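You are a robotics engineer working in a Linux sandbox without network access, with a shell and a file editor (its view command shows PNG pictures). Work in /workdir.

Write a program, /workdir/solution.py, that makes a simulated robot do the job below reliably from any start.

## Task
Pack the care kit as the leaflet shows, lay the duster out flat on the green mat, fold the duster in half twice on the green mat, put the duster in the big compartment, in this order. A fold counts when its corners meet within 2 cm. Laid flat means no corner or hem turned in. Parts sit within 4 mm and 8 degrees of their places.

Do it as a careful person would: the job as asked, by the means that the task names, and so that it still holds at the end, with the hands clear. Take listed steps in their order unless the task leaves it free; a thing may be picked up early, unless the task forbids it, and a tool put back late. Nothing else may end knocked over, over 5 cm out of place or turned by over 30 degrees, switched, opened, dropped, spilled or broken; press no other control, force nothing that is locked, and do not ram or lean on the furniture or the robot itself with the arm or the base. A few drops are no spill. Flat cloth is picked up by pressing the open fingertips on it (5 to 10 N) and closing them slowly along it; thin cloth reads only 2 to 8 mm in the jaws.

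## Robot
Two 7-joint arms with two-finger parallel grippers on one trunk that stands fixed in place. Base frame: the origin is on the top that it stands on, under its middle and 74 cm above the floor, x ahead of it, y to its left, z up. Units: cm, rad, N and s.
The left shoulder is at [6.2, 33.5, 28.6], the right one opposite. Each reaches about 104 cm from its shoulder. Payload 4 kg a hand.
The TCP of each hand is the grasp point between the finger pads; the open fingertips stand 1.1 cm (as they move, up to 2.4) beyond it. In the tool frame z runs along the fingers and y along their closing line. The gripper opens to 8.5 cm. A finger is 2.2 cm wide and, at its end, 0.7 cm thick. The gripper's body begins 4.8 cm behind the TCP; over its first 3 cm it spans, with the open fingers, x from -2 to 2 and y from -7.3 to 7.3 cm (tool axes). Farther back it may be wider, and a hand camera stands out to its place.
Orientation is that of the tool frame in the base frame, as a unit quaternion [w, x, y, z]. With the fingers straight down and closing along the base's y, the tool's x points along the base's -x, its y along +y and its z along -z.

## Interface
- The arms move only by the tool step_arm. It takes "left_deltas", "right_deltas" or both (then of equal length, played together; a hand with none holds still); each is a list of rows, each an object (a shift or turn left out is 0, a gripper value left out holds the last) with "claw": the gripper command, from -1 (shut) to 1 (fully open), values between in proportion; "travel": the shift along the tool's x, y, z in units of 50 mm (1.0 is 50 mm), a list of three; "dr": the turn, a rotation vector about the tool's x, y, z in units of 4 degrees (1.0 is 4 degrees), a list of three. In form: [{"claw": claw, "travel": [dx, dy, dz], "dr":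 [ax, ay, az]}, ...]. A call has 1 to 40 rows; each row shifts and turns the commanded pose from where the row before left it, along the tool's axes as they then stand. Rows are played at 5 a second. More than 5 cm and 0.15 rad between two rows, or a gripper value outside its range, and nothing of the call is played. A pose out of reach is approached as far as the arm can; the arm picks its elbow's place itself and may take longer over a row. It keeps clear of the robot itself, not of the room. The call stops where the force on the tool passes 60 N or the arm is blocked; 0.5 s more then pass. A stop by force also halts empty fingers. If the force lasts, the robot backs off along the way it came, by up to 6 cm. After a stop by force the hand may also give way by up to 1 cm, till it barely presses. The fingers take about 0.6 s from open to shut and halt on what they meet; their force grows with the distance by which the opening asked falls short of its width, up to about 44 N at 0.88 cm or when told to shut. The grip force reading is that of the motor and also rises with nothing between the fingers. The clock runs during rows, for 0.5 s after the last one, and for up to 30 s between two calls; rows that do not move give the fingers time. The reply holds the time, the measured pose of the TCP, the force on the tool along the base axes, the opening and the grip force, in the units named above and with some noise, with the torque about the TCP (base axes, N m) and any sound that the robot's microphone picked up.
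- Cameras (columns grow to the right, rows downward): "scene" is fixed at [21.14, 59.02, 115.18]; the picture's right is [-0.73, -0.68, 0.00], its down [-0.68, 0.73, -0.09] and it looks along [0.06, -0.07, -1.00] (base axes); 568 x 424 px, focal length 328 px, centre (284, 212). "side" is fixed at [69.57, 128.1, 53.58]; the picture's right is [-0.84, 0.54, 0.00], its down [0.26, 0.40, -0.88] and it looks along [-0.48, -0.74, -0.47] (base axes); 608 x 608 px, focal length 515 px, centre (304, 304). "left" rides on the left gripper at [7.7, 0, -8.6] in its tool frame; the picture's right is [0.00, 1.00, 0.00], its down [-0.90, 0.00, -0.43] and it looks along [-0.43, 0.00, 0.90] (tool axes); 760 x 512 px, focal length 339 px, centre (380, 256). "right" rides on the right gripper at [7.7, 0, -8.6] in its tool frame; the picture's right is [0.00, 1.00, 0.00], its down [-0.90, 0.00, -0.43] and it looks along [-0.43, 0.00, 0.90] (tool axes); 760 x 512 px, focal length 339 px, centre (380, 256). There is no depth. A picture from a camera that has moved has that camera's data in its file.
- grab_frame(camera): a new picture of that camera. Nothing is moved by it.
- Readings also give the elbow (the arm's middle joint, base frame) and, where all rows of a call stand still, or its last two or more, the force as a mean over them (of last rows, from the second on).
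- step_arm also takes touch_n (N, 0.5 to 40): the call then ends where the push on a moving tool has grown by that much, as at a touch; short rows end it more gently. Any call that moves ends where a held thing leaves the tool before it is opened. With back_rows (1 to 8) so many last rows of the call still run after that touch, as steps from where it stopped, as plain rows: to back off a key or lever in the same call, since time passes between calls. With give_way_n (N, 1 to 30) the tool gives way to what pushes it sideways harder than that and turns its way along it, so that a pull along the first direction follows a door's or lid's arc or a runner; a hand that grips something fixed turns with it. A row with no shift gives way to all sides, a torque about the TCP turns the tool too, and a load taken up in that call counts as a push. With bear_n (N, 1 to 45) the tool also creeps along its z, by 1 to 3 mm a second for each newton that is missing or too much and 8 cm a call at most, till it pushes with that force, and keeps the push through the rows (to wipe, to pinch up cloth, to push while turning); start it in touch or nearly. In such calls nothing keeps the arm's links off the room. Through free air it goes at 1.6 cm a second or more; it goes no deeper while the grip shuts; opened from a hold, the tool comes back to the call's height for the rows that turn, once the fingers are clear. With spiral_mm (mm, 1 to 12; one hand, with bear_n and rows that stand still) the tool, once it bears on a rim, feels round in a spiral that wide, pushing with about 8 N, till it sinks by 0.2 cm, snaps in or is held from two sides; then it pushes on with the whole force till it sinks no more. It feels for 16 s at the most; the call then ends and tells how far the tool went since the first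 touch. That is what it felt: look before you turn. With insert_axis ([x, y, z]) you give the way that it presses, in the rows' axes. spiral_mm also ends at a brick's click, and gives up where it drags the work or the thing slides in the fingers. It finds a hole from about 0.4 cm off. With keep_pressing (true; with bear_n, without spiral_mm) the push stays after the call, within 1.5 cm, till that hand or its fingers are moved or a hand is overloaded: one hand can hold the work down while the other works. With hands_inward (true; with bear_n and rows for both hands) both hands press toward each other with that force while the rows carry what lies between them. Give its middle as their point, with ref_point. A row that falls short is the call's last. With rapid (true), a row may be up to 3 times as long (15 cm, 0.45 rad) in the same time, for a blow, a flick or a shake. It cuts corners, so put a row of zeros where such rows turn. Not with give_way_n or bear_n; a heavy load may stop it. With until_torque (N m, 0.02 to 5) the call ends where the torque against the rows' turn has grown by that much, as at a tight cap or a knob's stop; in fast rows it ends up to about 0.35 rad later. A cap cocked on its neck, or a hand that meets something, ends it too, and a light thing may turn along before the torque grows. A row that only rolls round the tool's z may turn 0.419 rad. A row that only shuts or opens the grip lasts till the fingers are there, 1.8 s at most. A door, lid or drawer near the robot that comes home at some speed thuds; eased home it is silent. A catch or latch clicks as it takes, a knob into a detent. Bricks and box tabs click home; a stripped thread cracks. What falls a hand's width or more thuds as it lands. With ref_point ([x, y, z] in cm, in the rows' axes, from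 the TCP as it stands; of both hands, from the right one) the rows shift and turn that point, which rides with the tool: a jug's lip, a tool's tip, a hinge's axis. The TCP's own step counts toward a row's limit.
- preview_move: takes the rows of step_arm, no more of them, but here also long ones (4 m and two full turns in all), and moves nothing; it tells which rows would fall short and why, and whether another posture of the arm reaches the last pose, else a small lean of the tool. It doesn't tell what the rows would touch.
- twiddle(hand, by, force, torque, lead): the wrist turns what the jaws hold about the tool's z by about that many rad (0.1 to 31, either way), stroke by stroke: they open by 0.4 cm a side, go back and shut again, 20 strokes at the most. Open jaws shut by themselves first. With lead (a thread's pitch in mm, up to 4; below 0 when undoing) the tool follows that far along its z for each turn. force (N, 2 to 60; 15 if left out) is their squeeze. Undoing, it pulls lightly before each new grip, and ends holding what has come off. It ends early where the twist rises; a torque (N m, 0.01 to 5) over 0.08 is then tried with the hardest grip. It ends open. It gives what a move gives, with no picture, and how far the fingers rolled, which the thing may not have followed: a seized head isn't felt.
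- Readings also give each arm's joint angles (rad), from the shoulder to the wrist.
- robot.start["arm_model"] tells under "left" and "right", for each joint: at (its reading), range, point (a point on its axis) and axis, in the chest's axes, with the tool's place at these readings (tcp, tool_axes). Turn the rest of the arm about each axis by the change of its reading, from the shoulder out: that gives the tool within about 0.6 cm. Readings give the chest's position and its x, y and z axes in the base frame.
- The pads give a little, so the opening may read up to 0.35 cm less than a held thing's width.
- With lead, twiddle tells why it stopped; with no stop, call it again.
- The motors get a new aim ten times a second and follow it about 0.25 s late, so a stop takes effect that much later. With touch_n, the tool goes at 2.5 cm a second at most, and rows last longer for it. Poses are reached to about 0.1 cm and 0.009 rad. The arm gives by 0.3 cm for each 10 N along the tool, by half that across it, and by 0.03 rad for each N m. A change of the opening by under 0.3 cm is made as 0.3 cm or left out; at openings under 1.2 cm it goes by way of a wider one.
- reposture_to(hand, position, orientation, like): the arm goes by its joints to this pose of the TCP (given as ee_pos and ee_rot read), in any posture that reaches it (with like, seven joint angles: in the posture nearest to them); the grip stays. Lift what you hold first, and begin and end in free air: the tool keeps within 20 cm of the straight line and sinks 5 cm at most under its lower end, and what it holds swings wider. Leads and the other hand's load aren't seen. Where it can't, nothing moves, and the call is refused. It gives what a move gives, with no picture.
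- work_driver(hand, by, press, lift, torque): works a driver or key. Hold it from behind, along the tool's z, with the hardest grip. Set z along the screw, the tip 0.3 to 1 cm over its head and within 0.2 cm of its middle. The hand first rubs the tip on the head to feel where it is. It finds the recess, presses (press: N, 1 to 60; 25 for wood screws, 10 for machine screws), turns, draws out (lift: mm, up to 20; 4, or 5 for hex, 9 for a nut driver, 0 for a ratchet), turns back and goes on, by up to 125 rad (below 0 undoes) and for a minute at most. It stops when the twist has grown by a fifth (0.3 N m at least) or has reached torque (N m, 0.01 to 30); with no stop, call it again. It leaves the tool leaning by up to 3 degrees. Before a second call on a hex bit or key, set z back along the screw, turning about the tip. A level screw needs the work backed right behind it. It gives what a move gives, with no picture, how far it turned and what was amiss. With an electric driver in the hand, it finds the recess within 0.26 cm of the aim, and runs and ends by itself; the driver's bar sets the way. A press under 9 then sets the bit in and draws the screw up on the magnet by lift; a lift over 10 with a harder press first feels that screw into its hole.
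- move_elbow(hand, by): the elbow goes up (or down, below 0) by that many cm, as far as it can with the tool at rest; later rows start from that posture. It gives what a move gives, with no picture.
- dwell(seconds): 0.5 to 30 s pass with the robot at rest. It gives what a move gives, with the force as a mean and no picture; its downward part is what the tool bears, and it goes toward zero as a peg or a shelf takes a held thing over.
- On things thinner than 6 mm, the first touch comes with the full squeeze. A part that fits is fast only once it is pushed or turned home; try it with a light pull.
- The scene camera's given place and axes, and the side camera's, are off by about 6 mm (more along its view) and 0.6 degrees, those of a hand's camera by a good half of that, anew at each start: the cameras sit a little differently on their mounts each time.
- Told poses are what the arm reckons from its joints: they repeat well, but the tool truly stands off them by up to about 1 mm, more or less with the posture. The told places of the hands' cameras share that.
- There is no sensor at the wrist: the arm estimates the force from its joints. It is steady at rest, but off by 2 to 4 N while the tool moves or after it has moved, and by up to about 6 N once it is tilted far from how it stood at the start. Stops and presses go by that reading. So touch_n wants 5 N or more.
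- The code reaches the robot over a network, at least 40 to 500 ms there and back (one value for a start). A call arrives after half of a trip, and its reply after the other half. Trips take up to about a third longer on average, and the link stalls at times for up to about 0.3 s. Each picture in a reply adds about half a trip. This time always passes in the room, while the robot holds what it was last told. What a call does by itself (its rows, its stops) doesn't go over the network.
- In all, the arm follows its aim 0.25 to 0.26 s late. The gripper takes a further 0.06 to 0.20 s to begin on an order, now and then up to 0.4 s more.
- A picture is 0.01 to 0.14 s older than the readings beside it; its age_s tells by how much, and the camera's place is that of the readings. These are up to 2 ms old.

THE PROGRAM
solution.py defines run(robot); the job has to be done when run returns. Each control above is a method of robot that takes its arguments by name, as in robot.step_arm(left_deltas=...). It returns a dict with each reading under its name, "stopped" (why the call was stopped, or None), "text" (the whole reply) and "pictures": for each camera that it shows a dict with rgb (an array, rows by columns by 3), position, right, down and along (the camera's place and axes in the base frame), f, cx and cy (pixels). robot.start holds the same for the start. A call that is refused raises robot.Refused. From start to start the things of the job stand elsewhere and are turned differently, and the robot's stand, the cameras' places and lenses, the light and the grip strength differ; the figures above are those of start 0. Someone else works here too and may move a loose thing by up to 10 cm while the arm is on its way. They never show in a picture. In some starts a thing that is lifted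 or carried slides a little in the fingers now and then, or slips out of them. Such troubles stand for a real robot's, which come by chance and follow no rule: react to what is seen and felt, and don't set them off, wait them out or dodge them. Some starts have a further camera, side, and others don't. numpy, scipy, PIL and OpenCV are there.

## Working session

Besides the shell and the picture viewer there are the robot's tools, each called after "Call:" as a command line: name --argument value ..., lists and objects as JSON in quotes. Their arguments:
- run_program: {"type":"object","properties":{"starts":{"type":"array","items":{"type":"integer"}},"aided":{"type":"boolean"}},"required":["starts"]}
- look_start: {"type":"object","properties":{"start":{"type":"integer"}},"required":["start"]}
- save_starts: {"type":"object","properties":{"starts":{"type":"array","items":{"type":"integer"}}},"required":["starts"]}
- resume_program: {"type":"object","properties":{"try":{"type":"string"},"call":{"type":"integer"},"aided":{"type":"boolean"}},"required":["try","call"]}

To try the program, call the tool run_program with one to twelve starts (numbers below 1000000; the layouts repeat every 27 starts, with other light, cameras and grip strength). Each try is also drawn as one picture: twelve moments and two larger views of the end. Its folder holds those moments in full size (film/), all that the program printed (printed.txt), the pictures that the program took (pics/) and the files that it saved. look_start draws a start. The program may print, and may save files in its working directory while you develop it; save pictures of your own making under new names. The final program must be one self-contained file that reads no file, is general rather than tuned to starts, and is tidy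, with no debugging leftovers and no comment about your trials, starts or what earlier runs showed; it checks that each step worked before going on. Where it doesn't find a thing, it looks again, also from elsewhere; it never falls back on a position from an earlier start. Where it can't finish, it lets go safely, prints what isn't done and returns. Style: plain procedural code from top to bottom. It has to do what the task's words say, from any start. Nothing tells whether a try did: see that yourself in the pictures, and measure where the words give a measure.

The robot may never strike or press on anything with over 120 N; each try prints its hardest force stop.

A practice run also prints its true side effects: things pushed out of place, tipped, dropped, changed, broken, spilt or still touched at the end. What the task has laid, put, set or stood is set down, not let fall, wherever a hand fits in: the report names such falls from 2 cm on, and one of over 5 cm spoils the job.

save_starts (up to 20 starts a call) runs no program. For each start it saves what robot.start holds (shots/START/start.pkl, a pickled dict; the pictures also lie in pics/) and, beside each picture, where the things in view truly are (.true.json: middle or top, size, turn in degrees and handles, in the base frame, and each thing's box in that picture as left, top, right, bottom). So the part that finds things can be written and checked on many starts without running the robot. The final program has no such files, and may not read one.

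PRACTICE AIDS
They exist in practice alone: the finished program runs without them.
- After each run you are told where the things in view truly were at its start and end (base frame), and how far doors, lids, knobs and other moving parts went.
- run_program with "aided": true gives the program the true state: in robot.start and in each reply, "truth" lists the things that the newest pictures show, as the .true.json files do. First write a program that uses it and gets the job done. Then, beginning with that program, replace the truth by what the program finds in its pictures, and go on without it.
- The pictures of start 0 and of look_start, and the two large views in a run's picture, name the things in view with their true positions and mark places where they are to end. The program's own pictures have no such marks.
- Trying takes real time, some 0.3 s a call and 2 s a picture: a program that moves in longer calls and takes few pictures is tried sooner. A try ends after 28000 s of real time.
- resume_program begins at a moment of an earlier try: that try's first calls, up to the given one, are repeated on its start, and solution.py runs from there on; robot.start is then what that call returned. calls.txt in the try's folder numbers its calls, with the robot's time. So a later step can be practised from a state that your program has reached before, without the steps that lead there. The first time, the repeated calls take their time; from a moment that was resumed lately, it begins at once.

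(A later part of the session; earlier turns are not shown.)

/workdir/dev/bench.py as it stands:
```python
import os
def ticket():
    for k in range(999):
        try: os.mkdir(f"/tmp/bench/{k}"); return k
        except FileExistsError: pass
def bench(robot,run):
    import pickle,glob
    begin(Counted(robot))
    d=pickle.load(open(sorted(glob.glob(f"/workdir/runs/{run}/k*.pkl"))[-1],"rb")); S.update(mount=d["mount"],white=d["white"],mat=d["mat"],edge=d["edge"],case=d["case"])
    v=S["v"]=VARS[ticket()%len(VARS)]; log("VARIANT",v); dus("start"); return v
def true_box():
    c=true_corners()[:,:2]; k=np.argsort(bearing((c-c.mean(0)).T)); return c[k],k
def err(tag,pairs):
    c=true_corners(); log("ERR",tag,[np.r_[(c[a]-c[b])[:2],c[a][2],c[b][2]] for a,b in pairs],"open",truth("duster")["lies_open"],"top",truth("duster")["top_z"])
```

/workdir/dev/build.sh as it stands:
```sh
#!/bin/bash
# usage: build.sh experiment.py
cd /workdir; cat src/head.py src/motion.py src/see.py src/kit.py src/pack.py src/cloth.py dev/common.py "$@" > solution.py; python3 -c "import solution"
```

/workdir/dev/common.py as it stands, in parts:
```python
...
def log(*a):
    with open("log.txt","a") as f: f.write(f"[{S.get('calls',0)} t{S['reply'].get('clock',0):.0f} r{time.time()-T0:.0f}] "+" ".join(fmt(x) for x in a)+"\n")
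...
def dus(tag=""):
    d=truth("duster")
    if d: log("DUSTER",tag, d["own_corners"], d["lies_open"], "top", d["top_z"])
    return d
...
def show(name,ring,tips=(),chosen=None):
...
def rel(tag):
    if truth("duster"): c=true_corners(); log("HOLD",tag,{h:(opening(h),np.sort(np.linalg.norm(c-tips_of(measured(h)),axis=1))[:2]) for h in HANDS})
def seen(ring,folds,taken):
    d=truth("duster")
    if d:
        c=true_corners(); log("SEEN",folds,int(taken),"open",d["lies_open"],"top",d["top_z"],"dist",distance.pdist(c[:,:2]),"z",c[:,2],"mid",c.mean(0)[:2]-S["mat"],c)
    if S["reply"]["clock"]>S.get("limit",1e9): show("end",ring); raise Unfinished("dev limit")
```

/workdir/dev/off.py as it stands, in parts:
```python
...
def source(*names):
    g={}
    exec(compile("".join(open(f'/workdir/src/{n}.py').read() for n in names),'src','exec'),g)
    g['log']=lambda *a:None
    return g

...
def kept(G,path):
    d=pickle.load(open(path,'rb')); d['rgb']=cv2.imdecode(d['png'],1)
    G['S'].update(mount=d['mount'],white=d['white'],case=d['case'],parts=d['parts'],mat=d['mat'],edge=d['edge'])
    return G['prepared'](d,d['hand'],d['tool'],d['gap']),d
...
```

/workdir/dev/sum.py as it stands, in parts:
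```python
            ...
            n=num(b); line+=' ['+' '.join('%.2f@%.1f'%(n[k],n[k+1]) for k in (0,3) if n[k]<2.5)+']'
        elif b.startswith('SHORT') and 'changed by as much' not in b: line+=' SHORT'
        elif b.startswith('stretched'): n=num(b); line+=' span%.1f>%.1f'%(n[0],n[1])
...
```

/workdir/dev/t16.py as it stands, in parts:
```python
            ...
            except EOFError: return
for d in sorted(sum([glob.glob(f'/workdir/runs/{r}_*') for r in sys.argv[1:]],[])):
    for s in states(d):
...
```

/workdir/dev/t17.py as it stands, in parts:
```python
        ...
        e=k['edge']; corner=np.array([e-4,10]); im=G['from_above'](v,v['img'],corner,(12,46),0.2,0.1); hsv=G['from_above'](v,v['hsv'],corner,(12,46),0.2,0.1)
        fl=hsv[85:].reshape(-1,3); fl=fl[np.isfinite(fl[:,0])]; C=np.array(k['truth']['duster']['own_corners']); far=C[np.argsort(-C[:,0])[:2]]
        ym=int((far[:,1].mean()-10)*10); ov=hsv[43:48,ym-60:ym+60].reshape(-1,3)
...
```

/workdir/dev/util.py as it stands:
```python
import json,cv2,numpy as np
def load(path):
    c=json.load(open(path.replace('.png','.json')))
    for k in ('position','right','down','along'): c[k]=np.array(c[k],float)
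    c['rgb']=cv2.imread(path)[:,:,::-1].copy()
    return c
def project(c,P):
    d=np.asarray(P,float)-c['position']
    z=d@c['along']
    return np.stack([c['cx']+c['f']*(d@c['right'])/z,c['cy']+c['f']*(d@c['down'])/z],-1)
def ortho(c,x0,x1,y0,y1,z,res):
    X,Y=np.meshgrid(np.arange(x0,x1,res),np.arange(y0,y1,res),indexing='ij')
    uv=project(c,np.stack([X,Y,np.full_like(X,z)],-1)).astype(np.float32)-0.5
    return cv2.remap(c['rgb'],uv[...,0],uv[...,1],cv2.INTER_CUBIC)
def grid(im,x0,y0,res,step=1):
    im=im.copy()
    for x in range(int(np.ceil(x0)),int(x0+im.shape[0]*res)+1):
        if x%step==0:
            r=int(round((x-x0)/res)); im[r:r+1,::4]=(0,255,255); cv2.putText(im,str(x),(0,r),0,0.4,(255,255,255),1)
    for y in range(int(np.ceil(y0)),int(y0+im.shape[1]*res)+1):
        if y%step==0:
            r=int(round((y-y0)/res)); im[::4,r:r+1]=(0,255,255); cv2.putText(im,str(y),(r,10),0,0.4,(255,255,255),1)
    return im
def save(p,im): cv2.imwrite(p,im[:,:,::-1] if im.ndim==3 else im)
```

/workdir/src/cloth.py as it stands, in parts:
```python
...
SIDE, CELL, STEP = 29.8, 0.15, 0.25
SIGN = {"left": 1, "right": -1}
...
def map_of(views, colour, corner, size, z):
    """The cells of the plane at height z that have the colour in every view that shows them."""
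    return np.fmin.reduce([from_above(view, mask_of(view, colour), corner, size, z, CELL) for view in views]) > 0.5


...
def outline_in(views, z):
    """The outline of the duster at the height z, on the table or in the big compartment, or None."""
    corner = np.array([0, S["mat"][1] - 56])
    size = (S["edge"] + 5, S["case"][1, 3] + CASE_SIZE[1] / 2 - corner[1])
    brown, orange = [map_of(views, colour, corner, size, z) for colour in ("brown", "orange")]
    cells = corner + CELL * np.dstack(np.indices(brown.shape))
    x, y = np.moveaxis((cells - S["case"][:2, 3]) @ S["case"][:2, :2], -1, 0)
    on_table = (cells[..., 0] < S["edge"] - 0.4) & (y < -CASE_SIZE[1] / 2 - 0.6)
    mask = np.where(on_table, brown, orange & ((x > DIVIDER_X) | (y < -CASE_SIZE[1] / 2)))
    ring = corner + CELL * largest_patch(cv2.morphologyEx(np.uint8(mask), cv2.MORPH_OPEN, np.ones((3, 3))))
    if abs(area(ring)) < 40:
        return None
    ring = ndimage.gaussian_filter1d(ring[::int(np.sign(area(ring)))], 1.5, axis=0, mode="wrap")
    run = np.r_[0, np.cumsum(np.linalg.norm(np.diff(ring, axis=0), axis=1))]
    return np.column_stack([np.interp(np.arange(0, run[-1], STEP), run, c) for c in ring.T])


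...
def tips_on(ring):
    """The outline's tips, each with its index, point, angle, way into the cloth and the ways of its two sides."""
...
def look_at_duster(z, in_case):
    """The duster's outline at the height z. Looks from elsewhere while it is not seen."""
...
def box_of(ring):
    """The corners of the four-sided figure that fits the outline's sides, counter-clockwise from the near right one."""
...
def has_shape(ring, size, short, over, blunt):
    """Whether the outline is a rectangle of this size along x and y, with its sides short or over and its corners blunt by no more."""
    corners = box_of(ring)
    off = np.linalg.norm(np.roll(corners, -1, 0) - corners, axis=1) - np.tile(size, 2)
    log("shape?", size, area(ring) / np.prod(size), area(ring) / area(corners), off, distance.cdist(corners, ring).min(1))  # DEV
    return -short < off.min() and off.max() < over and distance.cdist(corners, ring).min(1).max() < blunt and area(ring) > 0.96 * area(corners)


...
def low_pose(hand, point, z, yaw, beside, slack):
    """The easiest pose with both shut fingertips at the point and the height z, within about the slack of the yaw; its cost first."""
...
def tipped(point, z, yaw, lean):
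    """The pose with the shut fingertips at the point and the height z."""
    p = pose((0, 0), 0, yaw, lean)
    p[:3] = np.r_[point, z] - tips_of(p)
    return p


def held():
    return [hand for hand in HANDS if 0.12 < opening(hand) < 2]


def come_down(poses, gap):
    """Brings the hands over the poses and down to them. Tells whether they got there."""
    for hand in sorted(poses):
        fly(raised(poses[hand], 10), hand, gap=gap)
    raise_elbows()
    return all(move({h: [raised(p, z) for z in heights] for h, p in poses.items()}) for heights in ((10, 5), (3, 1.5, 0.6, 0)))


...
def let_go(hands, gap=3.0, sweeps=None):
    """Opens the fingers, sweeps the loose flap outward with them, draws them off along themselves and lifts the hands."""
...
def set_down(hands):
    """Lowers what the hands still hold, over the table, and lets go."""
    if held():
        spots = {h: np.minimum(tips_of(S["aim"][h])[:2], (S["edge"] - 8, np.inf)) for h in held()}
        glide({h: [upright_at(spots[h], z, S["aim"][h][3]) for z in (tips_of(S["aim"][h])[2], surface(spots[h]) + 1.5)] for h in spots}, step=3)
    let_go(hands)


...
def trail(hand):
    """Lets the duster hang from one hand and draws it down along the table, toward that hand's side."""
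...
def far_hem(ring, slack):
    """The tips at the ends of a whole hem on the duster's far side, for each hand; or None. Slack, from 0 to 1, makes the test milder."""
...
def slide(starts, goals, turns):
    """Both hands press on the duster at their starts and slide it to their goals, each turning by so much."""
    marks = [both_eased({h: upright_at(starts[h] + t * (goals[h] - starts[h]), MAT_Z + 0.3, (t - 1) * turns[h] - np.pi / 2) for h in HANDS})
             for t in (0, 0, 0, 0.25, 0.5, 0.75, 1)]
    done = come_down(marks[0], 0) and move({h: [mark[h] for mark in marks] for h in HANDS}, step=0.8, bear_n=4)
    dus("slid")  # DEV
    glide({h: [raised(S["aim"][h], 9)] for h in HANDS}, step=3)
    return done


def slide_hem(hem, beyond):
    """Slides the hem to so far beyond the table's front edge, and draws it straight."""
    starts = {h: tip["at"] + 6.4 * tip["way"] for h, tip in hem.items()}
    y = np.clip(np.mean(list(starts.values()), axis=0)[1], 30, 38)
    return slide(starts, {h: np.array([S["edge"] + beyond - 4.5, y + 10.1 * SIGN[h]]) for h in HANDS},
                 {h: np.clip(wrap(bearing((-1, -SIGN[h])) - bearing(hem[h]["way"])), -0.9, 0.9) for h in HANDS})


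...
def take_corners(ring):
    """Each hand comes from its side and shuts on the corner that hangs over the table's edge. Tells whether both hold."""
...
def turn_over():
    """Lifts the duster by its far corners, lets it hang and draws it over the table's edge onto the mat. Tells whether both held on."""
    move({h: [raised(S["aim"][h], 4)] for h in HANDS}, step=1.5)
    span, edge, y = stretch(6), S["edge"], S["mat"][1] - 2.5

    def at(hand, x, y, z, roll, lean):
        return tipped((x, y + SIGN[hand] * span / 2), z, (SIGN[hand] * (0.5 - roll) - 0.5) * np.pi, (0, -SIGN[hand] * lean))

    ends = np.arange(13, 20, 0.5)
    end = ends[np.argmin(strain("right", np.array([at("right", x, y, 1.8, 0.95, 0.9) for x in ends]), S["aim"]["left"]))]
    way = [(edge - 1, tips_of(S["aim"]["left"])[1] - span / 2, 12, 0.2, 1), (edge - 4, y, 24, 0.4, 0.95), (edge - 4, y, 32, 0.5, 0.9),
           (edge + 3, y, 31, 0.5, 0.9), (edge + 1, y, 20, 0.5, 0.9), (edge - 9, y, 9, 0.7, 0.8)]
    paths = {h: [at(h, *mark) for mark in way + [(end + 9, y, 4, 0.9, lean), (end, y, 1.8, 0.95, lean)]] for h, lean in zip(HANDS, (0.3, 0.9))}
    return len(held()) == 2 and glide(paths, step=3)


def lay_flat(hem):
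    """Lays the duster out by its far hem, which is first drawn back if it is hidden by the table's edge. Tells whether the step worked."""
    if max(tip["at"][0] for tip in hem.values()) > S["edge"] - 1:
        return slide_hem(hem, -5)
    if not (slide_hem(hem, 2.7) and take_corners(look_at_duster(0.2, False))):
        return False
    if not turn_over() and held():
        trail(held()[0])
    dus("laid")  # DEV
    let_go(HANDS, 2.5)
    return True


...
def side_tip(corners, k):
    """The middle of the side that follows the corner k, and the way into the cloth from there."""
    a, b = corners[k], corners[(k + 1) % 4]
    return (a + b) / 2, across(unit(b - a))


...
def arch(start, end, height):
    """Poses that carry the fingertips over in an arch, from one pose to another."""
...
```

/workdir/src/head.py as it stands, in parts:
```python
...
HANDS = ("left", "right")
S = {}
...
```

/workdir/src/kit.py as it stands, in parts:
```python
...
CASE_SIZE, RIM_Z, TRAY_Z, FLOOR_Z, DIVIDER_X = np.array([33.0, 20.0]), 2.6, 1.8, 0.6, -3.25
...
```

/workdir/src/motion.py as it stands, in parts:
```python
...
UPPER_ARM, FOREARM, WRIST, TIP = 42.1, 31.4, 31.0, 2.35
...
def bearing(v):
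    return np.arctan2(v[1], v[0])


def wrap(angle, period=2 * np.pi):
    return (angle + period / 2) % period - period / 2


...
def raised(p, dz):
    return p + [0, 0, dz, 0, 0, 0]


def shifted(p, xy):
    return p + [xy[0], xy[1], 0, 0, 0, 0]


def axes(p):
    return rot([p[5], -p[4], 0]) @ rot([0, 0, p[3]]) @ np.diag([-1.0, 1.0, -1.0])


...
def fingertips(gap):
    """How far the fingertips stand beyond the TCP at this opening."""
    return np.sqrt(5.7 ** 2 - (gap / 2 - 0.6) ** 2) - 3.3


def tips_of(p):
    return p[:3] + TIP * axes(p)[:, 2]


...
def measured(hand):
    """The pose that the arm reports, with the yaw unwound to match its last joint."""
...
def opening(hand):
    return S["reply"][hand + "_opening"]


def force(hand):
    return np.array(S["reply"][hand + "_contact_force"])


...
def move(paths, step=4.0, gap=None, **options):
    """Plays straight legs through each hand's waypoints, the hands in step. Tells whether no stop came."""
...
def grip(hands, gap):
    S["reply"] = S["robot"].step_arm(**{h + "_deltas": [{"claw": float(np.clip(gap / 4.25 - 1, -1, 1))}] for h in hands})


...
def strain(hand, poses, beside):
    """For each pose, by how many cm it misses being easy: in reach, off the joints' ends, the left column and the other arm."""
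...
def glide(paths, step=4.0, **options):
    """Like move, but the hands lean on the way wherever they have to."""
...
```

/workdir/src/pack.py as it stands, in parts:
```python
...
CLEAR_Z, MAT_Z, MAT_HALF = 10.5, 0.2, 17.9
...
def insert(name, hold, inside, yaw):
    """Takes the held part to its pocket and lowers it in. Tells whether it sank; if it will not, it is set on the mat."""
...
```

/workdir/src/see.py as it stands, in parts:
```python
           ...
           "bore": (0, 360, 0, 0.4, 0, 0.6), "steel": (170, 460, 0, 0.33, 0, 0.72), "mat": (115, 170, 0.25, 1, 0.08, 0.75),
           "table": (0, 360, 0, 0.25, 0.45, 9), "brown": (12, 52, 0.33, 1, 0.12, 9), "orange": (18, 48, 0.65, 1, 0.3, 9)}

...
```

View /tmp/a.png

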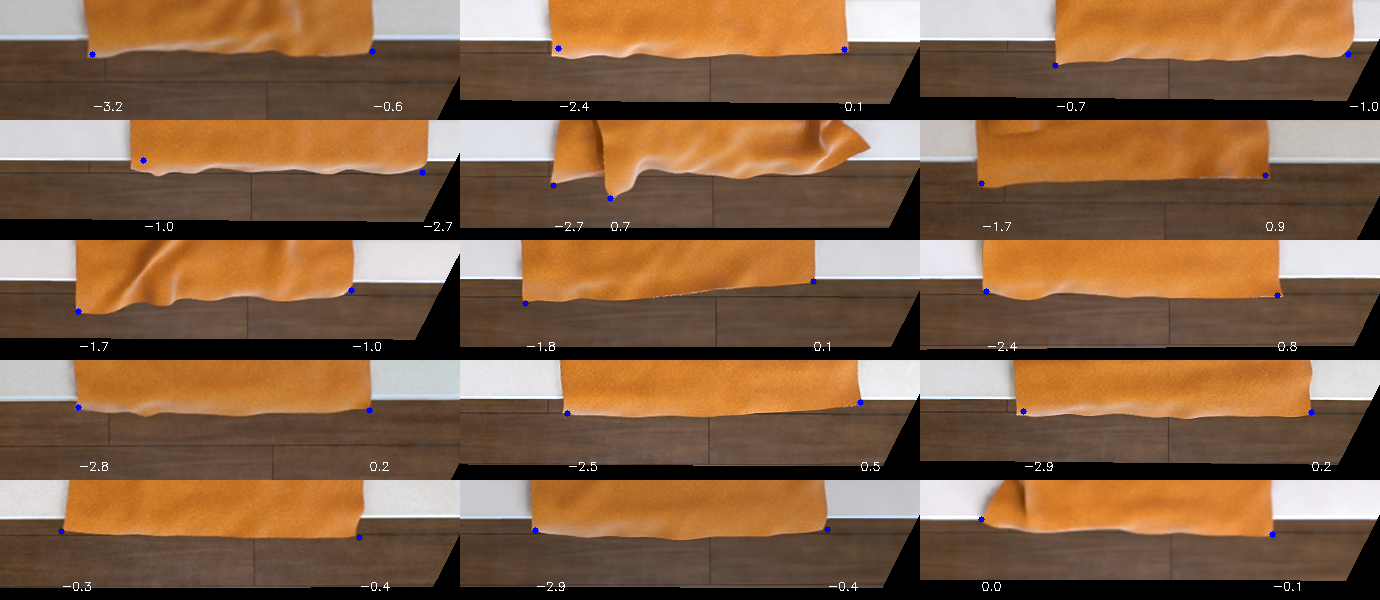

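```bash
cd /workdir; cat > dev/ed.py <<'EOF'
import re
class Ed:
    def __init__(s,p): s.p='/workdir/'+p; s.s=open(s.p).read()
    def rep(s,a,b):
        assert s.s.count(a)==1,(s.s.count(a),a); s.s=s.s.replace(a,b)
    def fn(s,name,new):
        m=re.search(r'^def '+name+r'\(.*?(?=^def |^# -----|\Z)',s.s,re.S|re.M); assert m,name
        s.s=s.s[:m.start()]+(new.strip('\n')+'\n\n\n' if new.strip() else '')+s.s[m.end():]
    def save(s): open(s.p,'w').write(re.sub(r'\n{4,}','\n\n\n',s.s).rstrip('\n')+'\n')
EOF
python3 - <<'EOF'
import sys; sys.path.insert(0,'dev')
from ed import Ed
e=Ed('src/see.py')
e.rep('''"orange": (18, 48, 0.65, 1, 0.3, 9)}''','''"orange": (18, 48, 0.65, 1, 0.3, 9),
           "sunlit": (12, 52, 0.27, 1, 0.75, 9)}''')
e.s=e.s.replace('sunlit','bright'); e.save()
e=Ed('src/cloth.py')
e.rep('''    brown, orange = [map_of(views, colour, corner, size, z) for colour in ("brown", "orange")]
''','''    brown, orange, bright = [map_of(views, colour, corner, size, z) for colour in ("brown", "orange", "bright")]
''')
e.rep('''    on_table = (cells[..., 0] < S["edge"] - 0.4) & (y < -CASE_SIZE[1] / 2 - 0.6)
    mask = np.where(on_table, brown, orange & ((x > DIVIDER_X) | (y < -CASE_SIZE[1] / 2)))
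''','''    by_case = orange & ((x > DIVIDER_X) | (y < -CASE_SIZE[1] / 2))
    mask = np.where(y > -CASE_SIZE[1] / 2 - 0.6, by_case, np.where(cells[..., 0] < S["edge"] - 0.4, brown, bright | orange))
''')
e.rep('step=0.8, bear_n=4)','step=0.8, bear_n=7)')
e.fn('slide_hem','''
def slide_hem(hem):
    """Slides the hem's corners over the table's front edge, where they are not over it yet, and draws it straight."""
    starts = {h: tip["at"] + 6.4 * tip["way"] for h, tip in hem.items()}
    y = np.clip(np.mean(list(starts.values()), axis=0)[1], 30, 38)
    goals = {h: np.array([starts[h][0] if hangs_over(hem[h]) else S["edge"] - 1.7, y + 10.1 * SIGN[h]]) for h in HANDS}
    slide(starts, goals, {h: np.clip(wrap(bearing((-1, -SIGN[h])) - bearing(hem[h]["way"])), -0.9, 0.9) for h in HANDS})


def hangs_over(tip):
    return tip["at"][0] > S["edge"] + 1.1
''')
e.fn('lay_flat','''
def lay_flat(ring):
    """Lays the duster out by its far hem."""
    for _ in range(3):
        hem = far_hem(ring, 1)
        if hem is None or all(map(hangs_over, hem.values())):
            break
        slide_hem(hem)
        ring = look_at_duster(0.2, False)
        show("slid", ring, tips_on(ring))  # DEV
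    if take_corners(ring):
        if not turn_over() and held():
            trail(held()[0])
        dus("laid")  # DEV
        let_go(HANDS, 2.5)
''')
e.rep('''    ends = np.arange(13, 20, 0.5)
    end = ends[np.argmin(strain("right", np.array([at("right", x, y, 1.8, 0.95, 0.9) for x in ends]), S["aim"]["left"]))]
''','''    ends = np.array(list(itertools.product(np.arange(12, 20, 0.5), (0.9, 1.0, 1.08))))
    end, lean = ends[np.argmin(strain("right", np.array([at("right", x, y, 1.8, 0.95, lean) for x, lean in ends]), S["aim"]["left"]))]
''')
e.rep('zip(HANDS, (0.3, 0.9))','zip(HANDS, (0.3, lean))')
e.rep('S["edge"], S["mat"][1] - 2.5','S["edge"], min(S["mat"][1] - 2.5, 44.5)')
e.save()
EOF
grep -n -A22 "ROUND 8" runs/052_start55/log.txt | sed -E 's/\[-?[0-9.]+( -?[0-9.]+){6}\] \[[-0-9. ]+\]//g' | cut -c1-260; grep SEEN runs/052_start55/log.txt | sed -n 7,9p | cut -c1-300; ls runs/052_start55 | head -80 | tr '\n' ' '; ls runs/052_start55/pics | tail -12
```

```text
145:[125 t279 r1128] ROUND 8 fold2
146-[126 t283 r1132] move {left: [[27.77 56.20 12.55 -3.22 0.00 0.00] [0.01 0.05 -0.04 0.00 -0.00 -0.00] [0.30 -0.80 0.70] 4.80 ]} None
147-[127 t285 r1134] move {left: [[27.77 56.20 7.55 -3.22 0.00 0.00] [-0.01 0.10 0.01 0.00 -0.00 -0.00] [1.30 -0.40 0.50] 4.80 ]} None
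148-[128 t287 r1137] move {left: [[27.77 56.20 2.55 -3.22 0.00 0.00] [-0.06 0.11 -0.01 0.00 -0.00 -0.01] [1.50 0.10 2.50] 4.80 ]} None
149-[129 t289 r1148] move {left: [[27.57 53.81 2.55 -3.22 0.00 0.00] [0.00 0.22 0.24 0.00 0.00 -0.00] [1.40 2.80 6.00] 0.36 ]} None
150-[129 t289 r1148] pinched {left: [0.36 6.00 0.24]}
151-[130 t290 r1154] move {left: [[27.57 53.81 5.05 -3.22 0.00 0.00] [-0.08 0.05 0.07 0.00 0.00 0.00] [1.60 0.00 -1.70] 0.29 ]} None
152-[130 t290 r1154] HOLD lifted {left: [0.29 [5.85 7.92]], right: [2.57 [50.60 52.17]]}
153-[131 t296 r1179] move {left: [[26.74 29.09 3.70 -3.22 0.06 0.70] [-0.07 0.02 0.05 -0.00 0.00 -0.01] [2.10 0.90 -0.60] 0.29 ]} None
154-[131 t296 r1179] DUSTER held [[19.70 27.20 0.50] [19.30 29.30 1.00] [21.20 31.70 1.20] [18.40 45.80 0.30]] 0.31 top 4.20
155-[133 t298 r1190] move {left: [[26.32 24.11 3.70 -3.22 0.06 0.70] [-0.05 0.06 0.16 -0.00 0.00 -0.01] [2.00 1.60 -0.70] 2.16 ]} None
156-[134 t300 r1192] move {left: [[26.11 21.54 12.76 -3.22 0.06 0.70] [0.00 0.08 0.18 -0.00 0.00 -0.01] [1.00 1.80 -1.80] 2.16 ]} None
157-[135 t301 r1193] move {right: [[32.11 -17.88 21.99 -1.57 -0.05 -0.05] [-0.19 -0.15 -0.23 -0.00 0.00 0.00] [-0.60 0.20 0.70] 2.57 ]} None
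158-[136 t305 r1198] move {left: [[32.28 51.73 34.97 -1.57 -0.12 -0.10] [0.11 0.22 0.05 0.00 -0.00 -0.00] [1.80 -1.30 -0.20] 8.52 ]} None
159-[138 t308 r1203] move {left: [[36.05 12.47 35.00 -3.14 -0.02 0.01] [0.03 0.16 0.20 -0.00 -0.00 -0.01] [1.70 0.40 -0.20] 8.52 ]} None
160-[139 t308 r1205] SEEN 2 0 open 0.31 top 4.00 dist [2.14 2.91 18.55 3.10 16.42 17.64] z [0.50 1.00 3.20 0.30] mid [2.12 -10.35] [[19.70 27.20 0.50] [19.30 29.30 1.00] [22.30 28.50 3.20] [18.40 45.70 0.30]]
161-[139 t308 r1205] shape? [29.80 29.80] 0.28 1.01 [-15.32 -15.87 -14.49 -9.20] [0.95 0.27 0.08 0.07]
162-[139 t308 r1205] shape? [14.90 14.90] 1.13 1.01 [-0.42 -0.97 0.41 5.70] [0.95 0.27 0.08 0.07]
163-[139 t308 r1205] shape? [14.90 29.80] 0.57 1.01 [-0.42 -15.87 0.41 -9.20] [0.95 0.27 0.08 0.07]
164-[139 t308 r1205] ROUND 9 left
165-[140 t312 r1209] move {left: [[23.53 42.57 12.74 -2.60 -0.19 -0.12] [-0.05 0.13 0.05 -0.00 -0.00 -0.00] [2.20 1.20 0.40] 4.51 ]} None
166-[141 t313 r1211] move {left: [[23.53 42.57 7.74 -2.60 -0.19 -0.12] [0.02 0.13 -0.01 -0.00 -0.00 -0.00] [0.10 1.00 1.60] 4.51 ]} None
167-[142 t314 r1216] move {left: [[23.53 42.57 2.74 -2.60 -0.19 -0.12] [-0.04 0.05 0.14 -0.00 -0.00 -0.01] [0.40 2.20 2.80] 4.56 ]} None
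[84 t175 r820] SEEN 0 0 open 0.55 top 3.10 dist [5.33 27.69 18.15 28.69 22.94 22.83] z [0.30 0.10 1.60 0.50] mid [4.40 -16.80] [[20.40 16.70 0.30] [25.00 14.00 0.10] [32.10 41.80 1.60] [11.30 32.40 0.50]]
[110 t244 r1036] SEEN 0 0 open 1.00 top 0.80 dist [29.55 41.76 29.22 29.13 41.22 29.44] z [0.00 0.80 0.30 -0.20] mid [8.98 -2.90] [[40.90 24.70 0.00] [11.40 26.40 0.80] [12.70 55.50 0.30] [42.10 53.90 -0.20]]
[125 t279 r1128] SEEN 1 0 open 0.52 top 1.50 dist [1.14 30.55 29.71 29.47 28.62 1.28] z [0.30 0.90 0.30 0.30] mid [2.48 -0.50] [[19.70 27.20 0.30] [19.40 28.30 0.90] [21.50 57.70 0.30] [20.50 56.90 0.30]]
calls.txt film film.png k001.pkl k002.pkl k003.pkl k004.pkl k005.pkl k006.pkl k007.pkl k008.pkl k009.pkl k010.pkl k011.pkl k012.pkl k013.pkl k014.pkl k015.pkl k016.pkl k017.pkl k018.pkl k019.pkl k020.pkl k021.pkl k022.pkl k023.pkl k024.pkl k025.pkl k026.pkl log.txt pics printed.txt solution.py states.pkl trace.pkl v01.png v02.png v03.png v04.png v05.png v06.png v07.png v08.png v09.png v10.png v11.png v12.png 155_left.json
155_left.png
168_left.json
168_left.png
171_left.json
171_left.png
186_right.json
186_right.png
199_left.json
199_left.png
212_right.json
212_right.png
```

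```bash
cd /workdir; cat > dev/t18.py <<'EOF'
import sys; sys.path.insert(0,'/workdir/dev')
import off,glob,pickle,numpy as np,cv2
G=off.source('head','motion','see','kit','pack','cloth'); S=G['S']
T=[]
for f in sorted(glob.glob('/workdir/runs/052_start55/k*.pkl')):
    k=pickle.load(open(f,'rb')); d=k['truth'].get('duster')
    if d and (0.49<d['lies_open']<0.53 or d['lies_open']==0.31) and 'overview' in k['by']:
        v,_=off.kept(G,f); im=G['from_above'](v,v['img'],np.array([14,22]),(26,40),0.4,0.05)
        T.append(np.clip((np.nan_to_num(im)-.1)*230,0,255).astype(np.uint8)[:,:,::-1]); print(f,d['lies_open'])
cv2.imwrite('/tmp/a.png',np.vstack([np.hstack(T[:2]),np.hstack(T[2:4])]))
EOF
python3 dev/t18.py; python3 -c "
import json;print([t for t in json.load(open('/workdir/shots/0/pics/000_scene.true.json')) if 'duster' in str(t)])" 2>&1 | cut -c1-900; ls shots/0/pics
```

```text
/workdir/runs/052_start55/k020.pkl 0.52
/workdir/runs/052_start55/k021.pkl 0.52
/workdir/runs/052_start55/k022.pkl 0.31
/workdir/runs/052_start55/k023.pkl 0.31
[]
000_left.json
000_left.png
000_left.true.json
000_right.json
000_right.png
000_right.true.json
000_scene.json
000_scene.png
000_scene.true.json
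000_side.json
000_side.png
000_side.true.json
```

View /tmp/a.png

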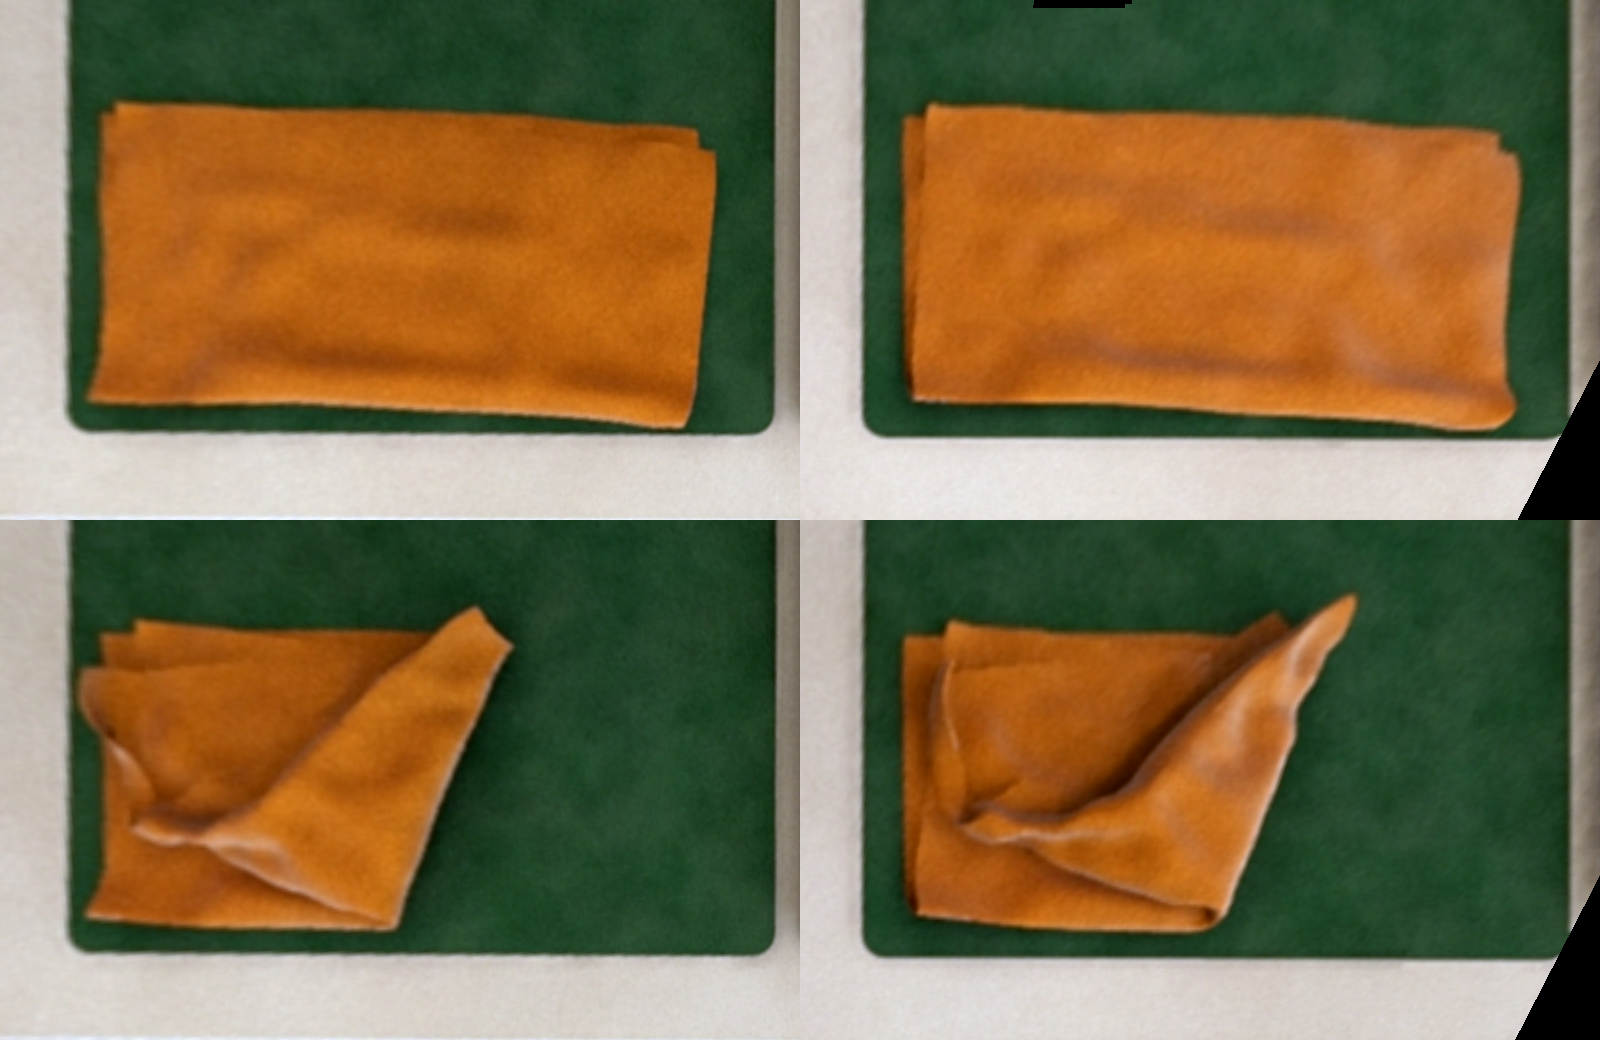

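```bash
cd /workdir; python3 - <<'EOF'
import sys; sys.path.insert(0,'dev')
from ed import Ed
e=Ed('src/cloth.py')
e.fn('pinch','''
def pinch(poses, gap, ways=None):
    """Presses the open fingertips on the cloth, shuts them at the poses and lifts a little. Returns the hands that hold cloth.

    With a way into the cloth, the inner fingertip stays put while the outer one comes from beyond the edge.
    """
    gaps, paths = gap * np.r_[1, np.linspace(1, 0, 7), 0, 0], {}
    for hand, p in poses.items():
        back = -ways[hand] / 2 if ways else np.zeros(2)
        paths[hand] = [shifted(p + np.r_[(TIP - fingertips(g)) * axes(p)[:, 2], 0, 0, 0], g * back) for g in gaps]
    if not come_down({h: raised(path[0], 0.2) for h, path in paths.items()}, gap):
        return []
    if not move(paths, gap=gaps, bear_n=7):
        grip(poses, 0)
    log("pinched", {h: (opening(h), force(h)[2], measured(h)[2] - poses[h][2]) for h in poses})  # DEV
    move({h: [raised(p, 2.5)] for h, p in poses.items()}, step=1)
    S["aim"].update({h: measured(h) for h in poses})
    rel("lifted")  # DEV
    return held()
''')
e.fn('second_fold','''
def second_fold(corners):
    """The left hand takes the left end over onto the right one."""
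    (start, way), (goal, _), depth = side_tip(corners, 2), side_tip(corners, 0), S["v"]["d2"]
    p = low_pose("left", start + depth * way, MAT_Z, bearing(way) - np.pi / 2, S["aim"]["right"], 0)[1]
    p = tipped(tips_of(p)[:2], tips_of(p)[2], p[3], p[4:] + S["v"]["tilt"] * way)
    end = tipped(goal - depth * way, 1.9, bearing(way) - np.pi / 2, -0.7 * way)
    if pinch({"left": p}, depth + 1.5, {"left": way}) and glide({"left": arch(S["aim"]["left"], end, 10)}, step=2):
        dus("held")  # DEV
        let_go(["left"], 2.2, {"left": (depth + 1.7) * way})
    else:
        set_down(["left"])
''')
e.save()
EOF
cat > dev/e24.py <<'EOF'
VARS=[dict(d2=3.3,tilt=0.08),dict(d2=4.8,tilt=0.0),dict(d2=4.8,tilt=0.06),dict(d2=6.0,tilt=0.05)]
def run(robot):
    v=bench(robot,"052_start55")
    ring=look_at_duster(0.8,False); second_fold(box_of(ring))
    ring=look_at_duster(1.2,False); seen(ring,2,False); has_shape(ring,(SIDE/2,SIDE/2),2,1.6,2.2); show("end",ring)
EOF
rm -rf /tmp/bench/*; mkdir -p /tmp/bench; dev/build.sh dev/bench.py dev/e24.py; sed -n 120,127p runs/052_start55/calls.txt | cut -c1-100
```

```text
120 270.5 s step_arm
121 273.4 s step_arm
122 275.6 s step_arm
123 275.6 s grab_frame
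124 279.1 s step_arm
125 279.1 s grab_frame
126 283.4 s step_arm
127 285.3 s step_arm
```

Call:
resume_program --try "052_start55" --call 125 --aided true

```text
start 55: the program ran to its end; ended at 318 s after 19 calls; force stops 0; side effects: none; picture: runs/054_start55/film.png
truly, at the start (base frame, cm): string wax stick middle [11.3, 97.1, 3.2], turned -39.0 degrees; cleaner bottle middle [-5.5, 83.9, 4.3], turned -74.0 degrees; lemon oil bottle middle [32.3, 96.5, 3.8], turned -24.0 degrees; pick tin middle [5.5, 87.5, 1.5], turned -25.0 degrees; steel slide middle [12.1, 92.8, 2.8], turned -87.0 degrees; fret eraser middle [20.6, 97.4, 1.4], turned 137.0 degrees; string winder middle [20.3, 88.8, 1.1], turned -173.0 degrees; duster middle [20.9, 14.8, 2.3], its own corners [[12.5, 11.1, 0.6], [16.4, 16.3, 0.1], [24.0, 23.3, 0.1], [21.7, 5.9, 0.1]], 21% lying open; green mat top [17.7, 43.0, 0.2], turned 90.0 degrees; big compartment top [25.2, 72.5, 0.6], turned 90.0 degrees; leaflet middle [-12.1, 58.0, 13.3], turned 88.0 degrees; care case middle [18.7, 72.5, 1.3], turned 90.0 degrees; folded teal t-shirt middle [20.0, -12.5, 3.1], turned 91.0 degrees; folded teal t-shirt middle [19.7, -12.9, 1.0], turned 89.0 degrees
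truly, at the end (base frame, cm): string wax stick middle [11.3, 97.1, 3.2], turned -39.0 degrees; cleaner bottle middle [-5.5, 83.9, 4.3], turned -74.0 degrees; lemon oil bottle middle [32.3, 96.5, 3.8], turned -24.0 degrees; pick tin middle [5.5, 87.5, 1.5], turned -25.0 degrees; steel slide middle [12.1, 92.8, 2.8], turned -87.0 degrees; fret eraser middle [20.6, 97.4, 1.4], turned 137.0 degrees; string winder middle [20.3, 88.8, 1.1], turned -173.0 degrees; duster middle [26.3, 36.3, 0.9], its own corners [[19.7, 27.2, 0.3], [19.4, 28.3, 0.9], [22.7, 28.1, 3.3], [18.0, 44.4, 0.3]], 31% lying open; green mat top [17.7, 43.0, 0.2], turned 90.0 degrees; big compartment top [25.2, 72.5, 0.6], turned 90.0 degrees; folded teal t-shirt middle [20.0, -12.5, 3.1], turned 91.0 degrees; folded teal t-shirt middle [19.7, -12.9, 1.0], turned 89.0 degrees
```

Call:
resume_program --try "052_start55" --call 125 --aided true

```text
start 55: the program ran to its end; ended at 317 s after 19 calls; force stops 0; side effects: none; picture: runs/055_start55/film.png
truly, at the start (base frame, cm): string wax stick middle [11.3, 97.1, 3.2], turned -39.0 degrees; cleaner bottle middle [-5.5, 83.9, 4.3], turned -74.0 degrees; lemon oil bottle middle [32.3, 96.5, 3.8], turned -24.0 degrees; pick tin middle [5.5, 87.5, 1.5], turned -25.0 degrees; steel slide middle [12.1, 92.8, 2.8], turned -87.0 degrees; fret eraser middle [20.6, 97.4, 1.4], turned 137.0 degrees; string winder middle [20.3, 88.8, 1.1], turned -173.0 degrees; duster middle [20.9, 14.8, 2.3], its own corners [[12.5, 11.1, 0.6], [16.4, 16.3, 0.1], [24.0, 23.3, 0.1], [21.7, 5.9, 0.1]], 21% lying open; green mat top [17.7, 43.0, 0.2], turned 90.0 degrees; big compartment top [25.2, 72.5, 0.6], turned 90.0 degrees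; leaflet middle [-12.1, 58.0, 13.3], turned 88.0 degrees; care case middle [18.7, 72.5, 1.3], turned 90.0 degrees; folded teal t-shirt middle [20.0, -12.5, 3.1], turned 91.0 degrees; folded teal t-shirt middle [19.7, -12.9, 1.0], turned 89.0 degrees
truly, at the end (base frame, cm): string wax stick middle [11.3, 97.1, 3.2], turned -39.0 degrees; cleaner bottle middle [-5.5, 83.9, 4.3], turned -74.0 degrees; lemon oil bottle middle [32.3, 96.5, 3.8], turned -24.0 degrees; pick tin middle [5.5, 87.5, 1.5], turned -25.0 degrees; steel slide middle [12.1, 92.8, 2.8], turned -87.0 degrees; fret eraser middle [20.6, 97.4, 1.4], turned 137.0 degrees; string winder middle [20.3, 88.8, 1.1], turned -173.0 degrees; duster middle [26.3, 36.8, 1.1], its own corners [[19.7, 27.2, 0.3], [19.4, 28.4, 0.9], [21.6, 30.7, 2.1], [18.8, 47.6, 0.4]], 32% lying open; green mat top [17.7, 43.0, 0.2], turned 90.0 degrees; big compartment top [25.2, 72.5, 0.6], turned 90.0 degrees; folded teal t-shirt middle [20.0, -12.5, 3.1], turned 91.0 degrees; folded teal t-shirt middle [19.7, -12.9, 1.0], turned 89.0 degrees
```

Call:
resume_program --try "052_start55" --call 125 --aided true

```text
start 55: the program ran to its end; ended at 318 s after 19 calls; force stops 0; side effects: none; picture: runs/056_start55/film.png
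truly, at the start (base frame, cm): string wax stick middle [11.3, 97.1, 3.2], turned -39.0 degrees; cleaner bottle middle [-5.5, 83.9, 4.3], turned -74.0 degrees; lemon oil bottle middle [32.3, 96.5, 3.8], turned -24.0 degrees; pick tin middle [5.5, 87.5, 1.5], turned -25.0 degrees; steel slide middle [12.1, 92.8, 2.8], turned -87.0 degrees; fret eraser middle [20.6, 97.4, 1.4], turned 137.0 degrees; string winder middle [20.3, 88.8, 1.1], turned -173.0 degrees; duster middle [20.9, 14.8, 2.3], its own corners [[12.5, 11.1, 0.6], [16.4, 16.3, 0.1], [24.0, 23.3, 0.1], [21.7, 5.9, 0.1]], 21% lying open; green mat top [17.7, 43.0, 0.2], turned 90.0 degrees; big compartment top [25.2, 72.5, 0.6], turned 90.0 degrees; leaflet middle [-12.1, 58.0, 13.3], turned 88.0 degrees; care case middle [18.7, 72.5, 1.3], turned 90.0 degrees; folded teal t-shirt middle [20.0, -12.5, 3.1], turned 91.0 degrees; folded teal t-shirt middle [19.7, -12.9, 1.0], turned 89.0 degrees
truly, at the end (base frame, cm): string wax stick middle [11.3, 97.1, 3.2], turned -39.0 degrees; cleaner bottle middle [-5.5, 83.9, 4.3], turned -74.0 degrees; lemon oil bottle middle [32.3, 96.5, 3.8], turned -24.0 degrees; pick tin middle [5.5, 87.5, 1.5], turned -25.0 degrees; steel slide middle [12.1, 92.8, 2.8], turned -87.0 degrees; fret eraser middle [20.6, 97.4, 1.4], turned 137.0 degrees; string winder middle [20.3, 88.8, 1.1], turned -173.0 degrees; duster middle [27.0, 34.7, 0.8], its own corners [[19.7, 27.2, 0.3], [19.4, 28.3, 0.9], [21.9, 28.2, 2.0], [21.3, 29.9, 2.1]], 26% lying open; green mat top [17.7, 43.0, 0.2], turned 90.0 degrees; big compartment top [25.2, 72.5, 0.6], turned 90.0 degrees; folded teal t-shirt middle [20.0, -12.5, 3.1], turned 91.0 degrees; folded teal t-shirt middle [19.7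, -12.9, 1.0], turned 89.0 degrees
```

Call:
resume_program --try "052_start55" --call 125 --aided true

```text
start 55: the program ran to its end; ended at 316 s after 19 calls; force stops 0; side effects: none; picture: runs/057_start55/film.png
truly, at the start (base frame, cm): string wax stick middle [11.3, 97.1, 3.2], turned -39.0 degrees; cleaner bottle middle [-5.5, 83.9, 4.3], turned -74.0 degrees; lemon oil bottle middle [32.3, 96.5, 3.8], turned -24.0 degrees; pick tin middle [5.5, 87.5, 1.5], turned -25.0 degrees; steel slide middle [12.1, 92.8, 2.8], turned -87.0 degrees; fret eraser middle [20.6, 97.4, 1.4], turned 137.0 degrees; string winder middle [20.3, 88.8, 1.1], turned -173.0 degrees; duster middle [20.9, 14.8, 2.3], its own corners [[12.5, 11.1, 0.6], [16.4, 16.3, 0.1], [24.0, 23.3, 0.1], [21.7, 5.9, 0.1]], 21% lying open; green mat top [17.7, 43.0, 0.2], turned 90.0 degrees; big compartment top [25.2, 72.5, 0.6], turned 90.0 degrees; leaflet middle [-12.1, 58.0, 13.3], turned 88.0 degrees; care case middle [18.7, 72.5, 1.3], turned 90.0 degrees; folded teal t-shirt middle [20.0, -12.5, 3.1], turned 91.0 degrees; folded teal t-shirt middle [19.7, -12.9, 1.0], turned 89.0 degrees
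truly, at the end (base frame, cm): string wax stick middle [11.3, 97.1, 3.2], turned -39.0 degrees; cleaner bottle middle [-5.5, 83.9, 4.3], turned -74.0 degrees; lemon oil bottle middle [32.3, 96.5, 3.8], turned -24.0 degrees; pick tin middle [5.5, 87.5, 1.5], turned -25.0 degrees; steel slide middle [12.1, 92.8, 2.8], turned -87.0 degrees; fret eraser middle [20.6, 97.4, 1.4], turned 137.0 degrees; string winder middle [20.3, 88.8, 1.1], turned -173.0 degrees; duster middle [27.0, 34.9, 0.9], its own corners [[19.7, 27.3, 0.5], [19.1, 29.3, 1.0], [21.4, 32.0, 1.5], [20.5, 33.7, 1.7]], 27% lying open; green mat top [17.7, 43.0, 0.2], turned 90.0 degrees; big compartment top [25.2, 72.5, 0.6], turned 90.0 degrees; folded teal t-shirt middle [20.0, -12.5, 3.1], turned 91.0 degrees; folded teal t-shirt middle [19.7, -12.9, 1.0], turned 89.0 degrees
```

```bash
cd /workdir; cat > dev/b2.py <<'EOF'
"""b2.py RUN...: bench summary + close top views of the last two pictures"""
import sys; sys.path.insert(0,'/workdir/dev')
import off,glob,pickle,numpy as np,cv2
G=off.source('head','motion','see','kit','pack','cloth'); S=G['S']
T=[]
for d in sorted(sum([glob.glob(f'/workdir/runs/{r}_*') for r in sys.argv[1:]],[])):
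    print('==',d.split('/')[-1])
    for l in open(d+'/log.txt'):
        b=l.split('] ',1)[1]
        if b.startswith(('VARIANT','pinched','HOLD','DUSTER','SEEN','shape','SHORT','ERR','stroked')) and not b.startswith('DUSTER start') and 'changed by as much' not in b: print('  ',b.strip()[:215])
    col=[]
    for f in sorted(glob.glob(d+'/k*.pkl'))[-2:]:
        v,k=off.kept(G,f); c=np.array(k['truth']['duster']['own_corners']); m=np.array(k['truth']['duster']['centre'][:2]) if 'centre' in k['truth']['duster'] else c.mean(0)[:2]
        im=G['from_above'](v,v['img'],m-12,(24,24),0.8,0.06); im=np.clip((np.nan_to_num(im)-.1)*230,0,255).astype(np.uint8)[:400,:400,::-1].copy()
        for i,p in enumerate(c): q=(p[:2]-m+12)/0.06; cv2.circle(im,(int(q[1]),int(q[0])),2,(255,0,0),-1)
        cv2.putText(im,d.split('/')[-1],(5,15),0,0.5,(255,255,255)); col.append(im)
    T.append(np.vstack(col))
cv2.imwrite('/tmp/a.png',np.hstack(T))
EOF
python3 dev/b2.py 054 055 056 057
```

```text
== 054_start55
   VARIANT {d2: 3.30, tilt: 0.08}
   pinched {left: [0.29 5.10 0.26]}
   HOLD lifted {left: [0.29 [5.67 7.32]], right: [2.57 [50.71 51.54]]}
   DUSTER held [[19.70 27.20 0.30] [19.40 28.30 0.90] [21.50 31.40 0.70] [18.00 44.40 0.30]] 0.31 top 4.30
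   SEEN 2 0 open 0.31 top 3.90 dist [1.14 3.13 17.28 3.31 16.16 16.96] z [0.30 0.90 3.30 0.30] mid [2.15 -11.02] [[19.70 27.20 0.30] [19.40 28.30 0.90] [22.70 28.10 3.30] [18.00 44.40 0.30]]
   shape? [14.90 14.90] 1.14 1.01 [-0.25 -0.93 0.48 5.60] [1.18 0.16 0.18 0.06]
== 055_start55
   VARIANT {d2: 4.80, tilt: 0.00}
   pinched {left: [0.96 7.50 0.28]}
   HOLD lifted {left: [0.84 [5.60 6.33]], right: [2.57 [50.66 51.49]]}
   DUSTER held [[19.70 27.20 0.30] [19.40 28.40 0.90] [22.00 33.50 0.80] [18.90 47.60 0.40]] 0.32 top 5.00
   SEEN 2 0 open 0.32 top 5.00 dist [1.24 3.98 20.42 3.18 19.21 17.13] z [0.30 0.90 2.10 0.40] mid [2.08 -9.55] [[19.70 27.20 0.30] [19.40 28.40 0.90] [21.60 30.70 2.10] [18.80 47.60 0.40]]
   shape? [14.90 14.90] 1.13 1.02 [-0.23 -0.61 0.19 5.12] [0.45 0.20 0.10 0.60]
== 056_start55
   VARIANT {d2: 4.80, tilt: 0.06}
   pinched {left: [0.48 7.80 0.22]}
   HOLD lifted {left: [0.43 [4.81 6.22]], right: [2.57 [50.66 51.49]]}
   DUSTER held [[19.70 27.20 0.40] [19.40 28.30 0.90] [21.80 31.30 1.10] [21.90 31.00 0.90]] 0.26 top 3.80
   SEEN 2 0 open 0.26 top 2.70 dist [1.14 2.42 3.14 2.50 2.48 1.80] z [0.30 0.90 2.00 2.10] mid [2.78 -14.62] [[19.70 27.20 0.30] [19.40 28.30 0.90] [21.90 28.20 2.00] [21.30 29.90 2.10]]
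   shape? [14.90 14.90] 0.98 0.98 [0.11 -0.00 -0.75 0.54] [1.35 0.45 0.92 0.46]
== 057_start55
   VARIANT {d2: 6.00, tilt: 0.05}
   pinched {left: [0.36 7.00 0.26]}
   HOLD lifted {left: [0.36 [5.76 6.62]], right: [2.57 [50.67 52.33]]}
   DUSTER held [[19.70 27.30 0.40] [19.10 29.30 0.90] [21.10 33.90 1.70] [20.60 35.10 1.10]] 0.26 top 4.20
   SEEN 2 0 open 0.27 top 3.80 dist [2.09 5.00 6.45 3.55 4.62 1.92] z [0.50 1.00 1.50 1.70] mid [2.38 -12.45] [[19.70 27.30 0.50] [19.10 29.30 1.00] [21.40 32.00 1.50] [20.50 33.70 1.70]]
   shape? [14.90 14.90] 0.95 1.00 [0.37 -0.89 -0.46 -0.41] [1.06 0.92 0.20 0.19]
```

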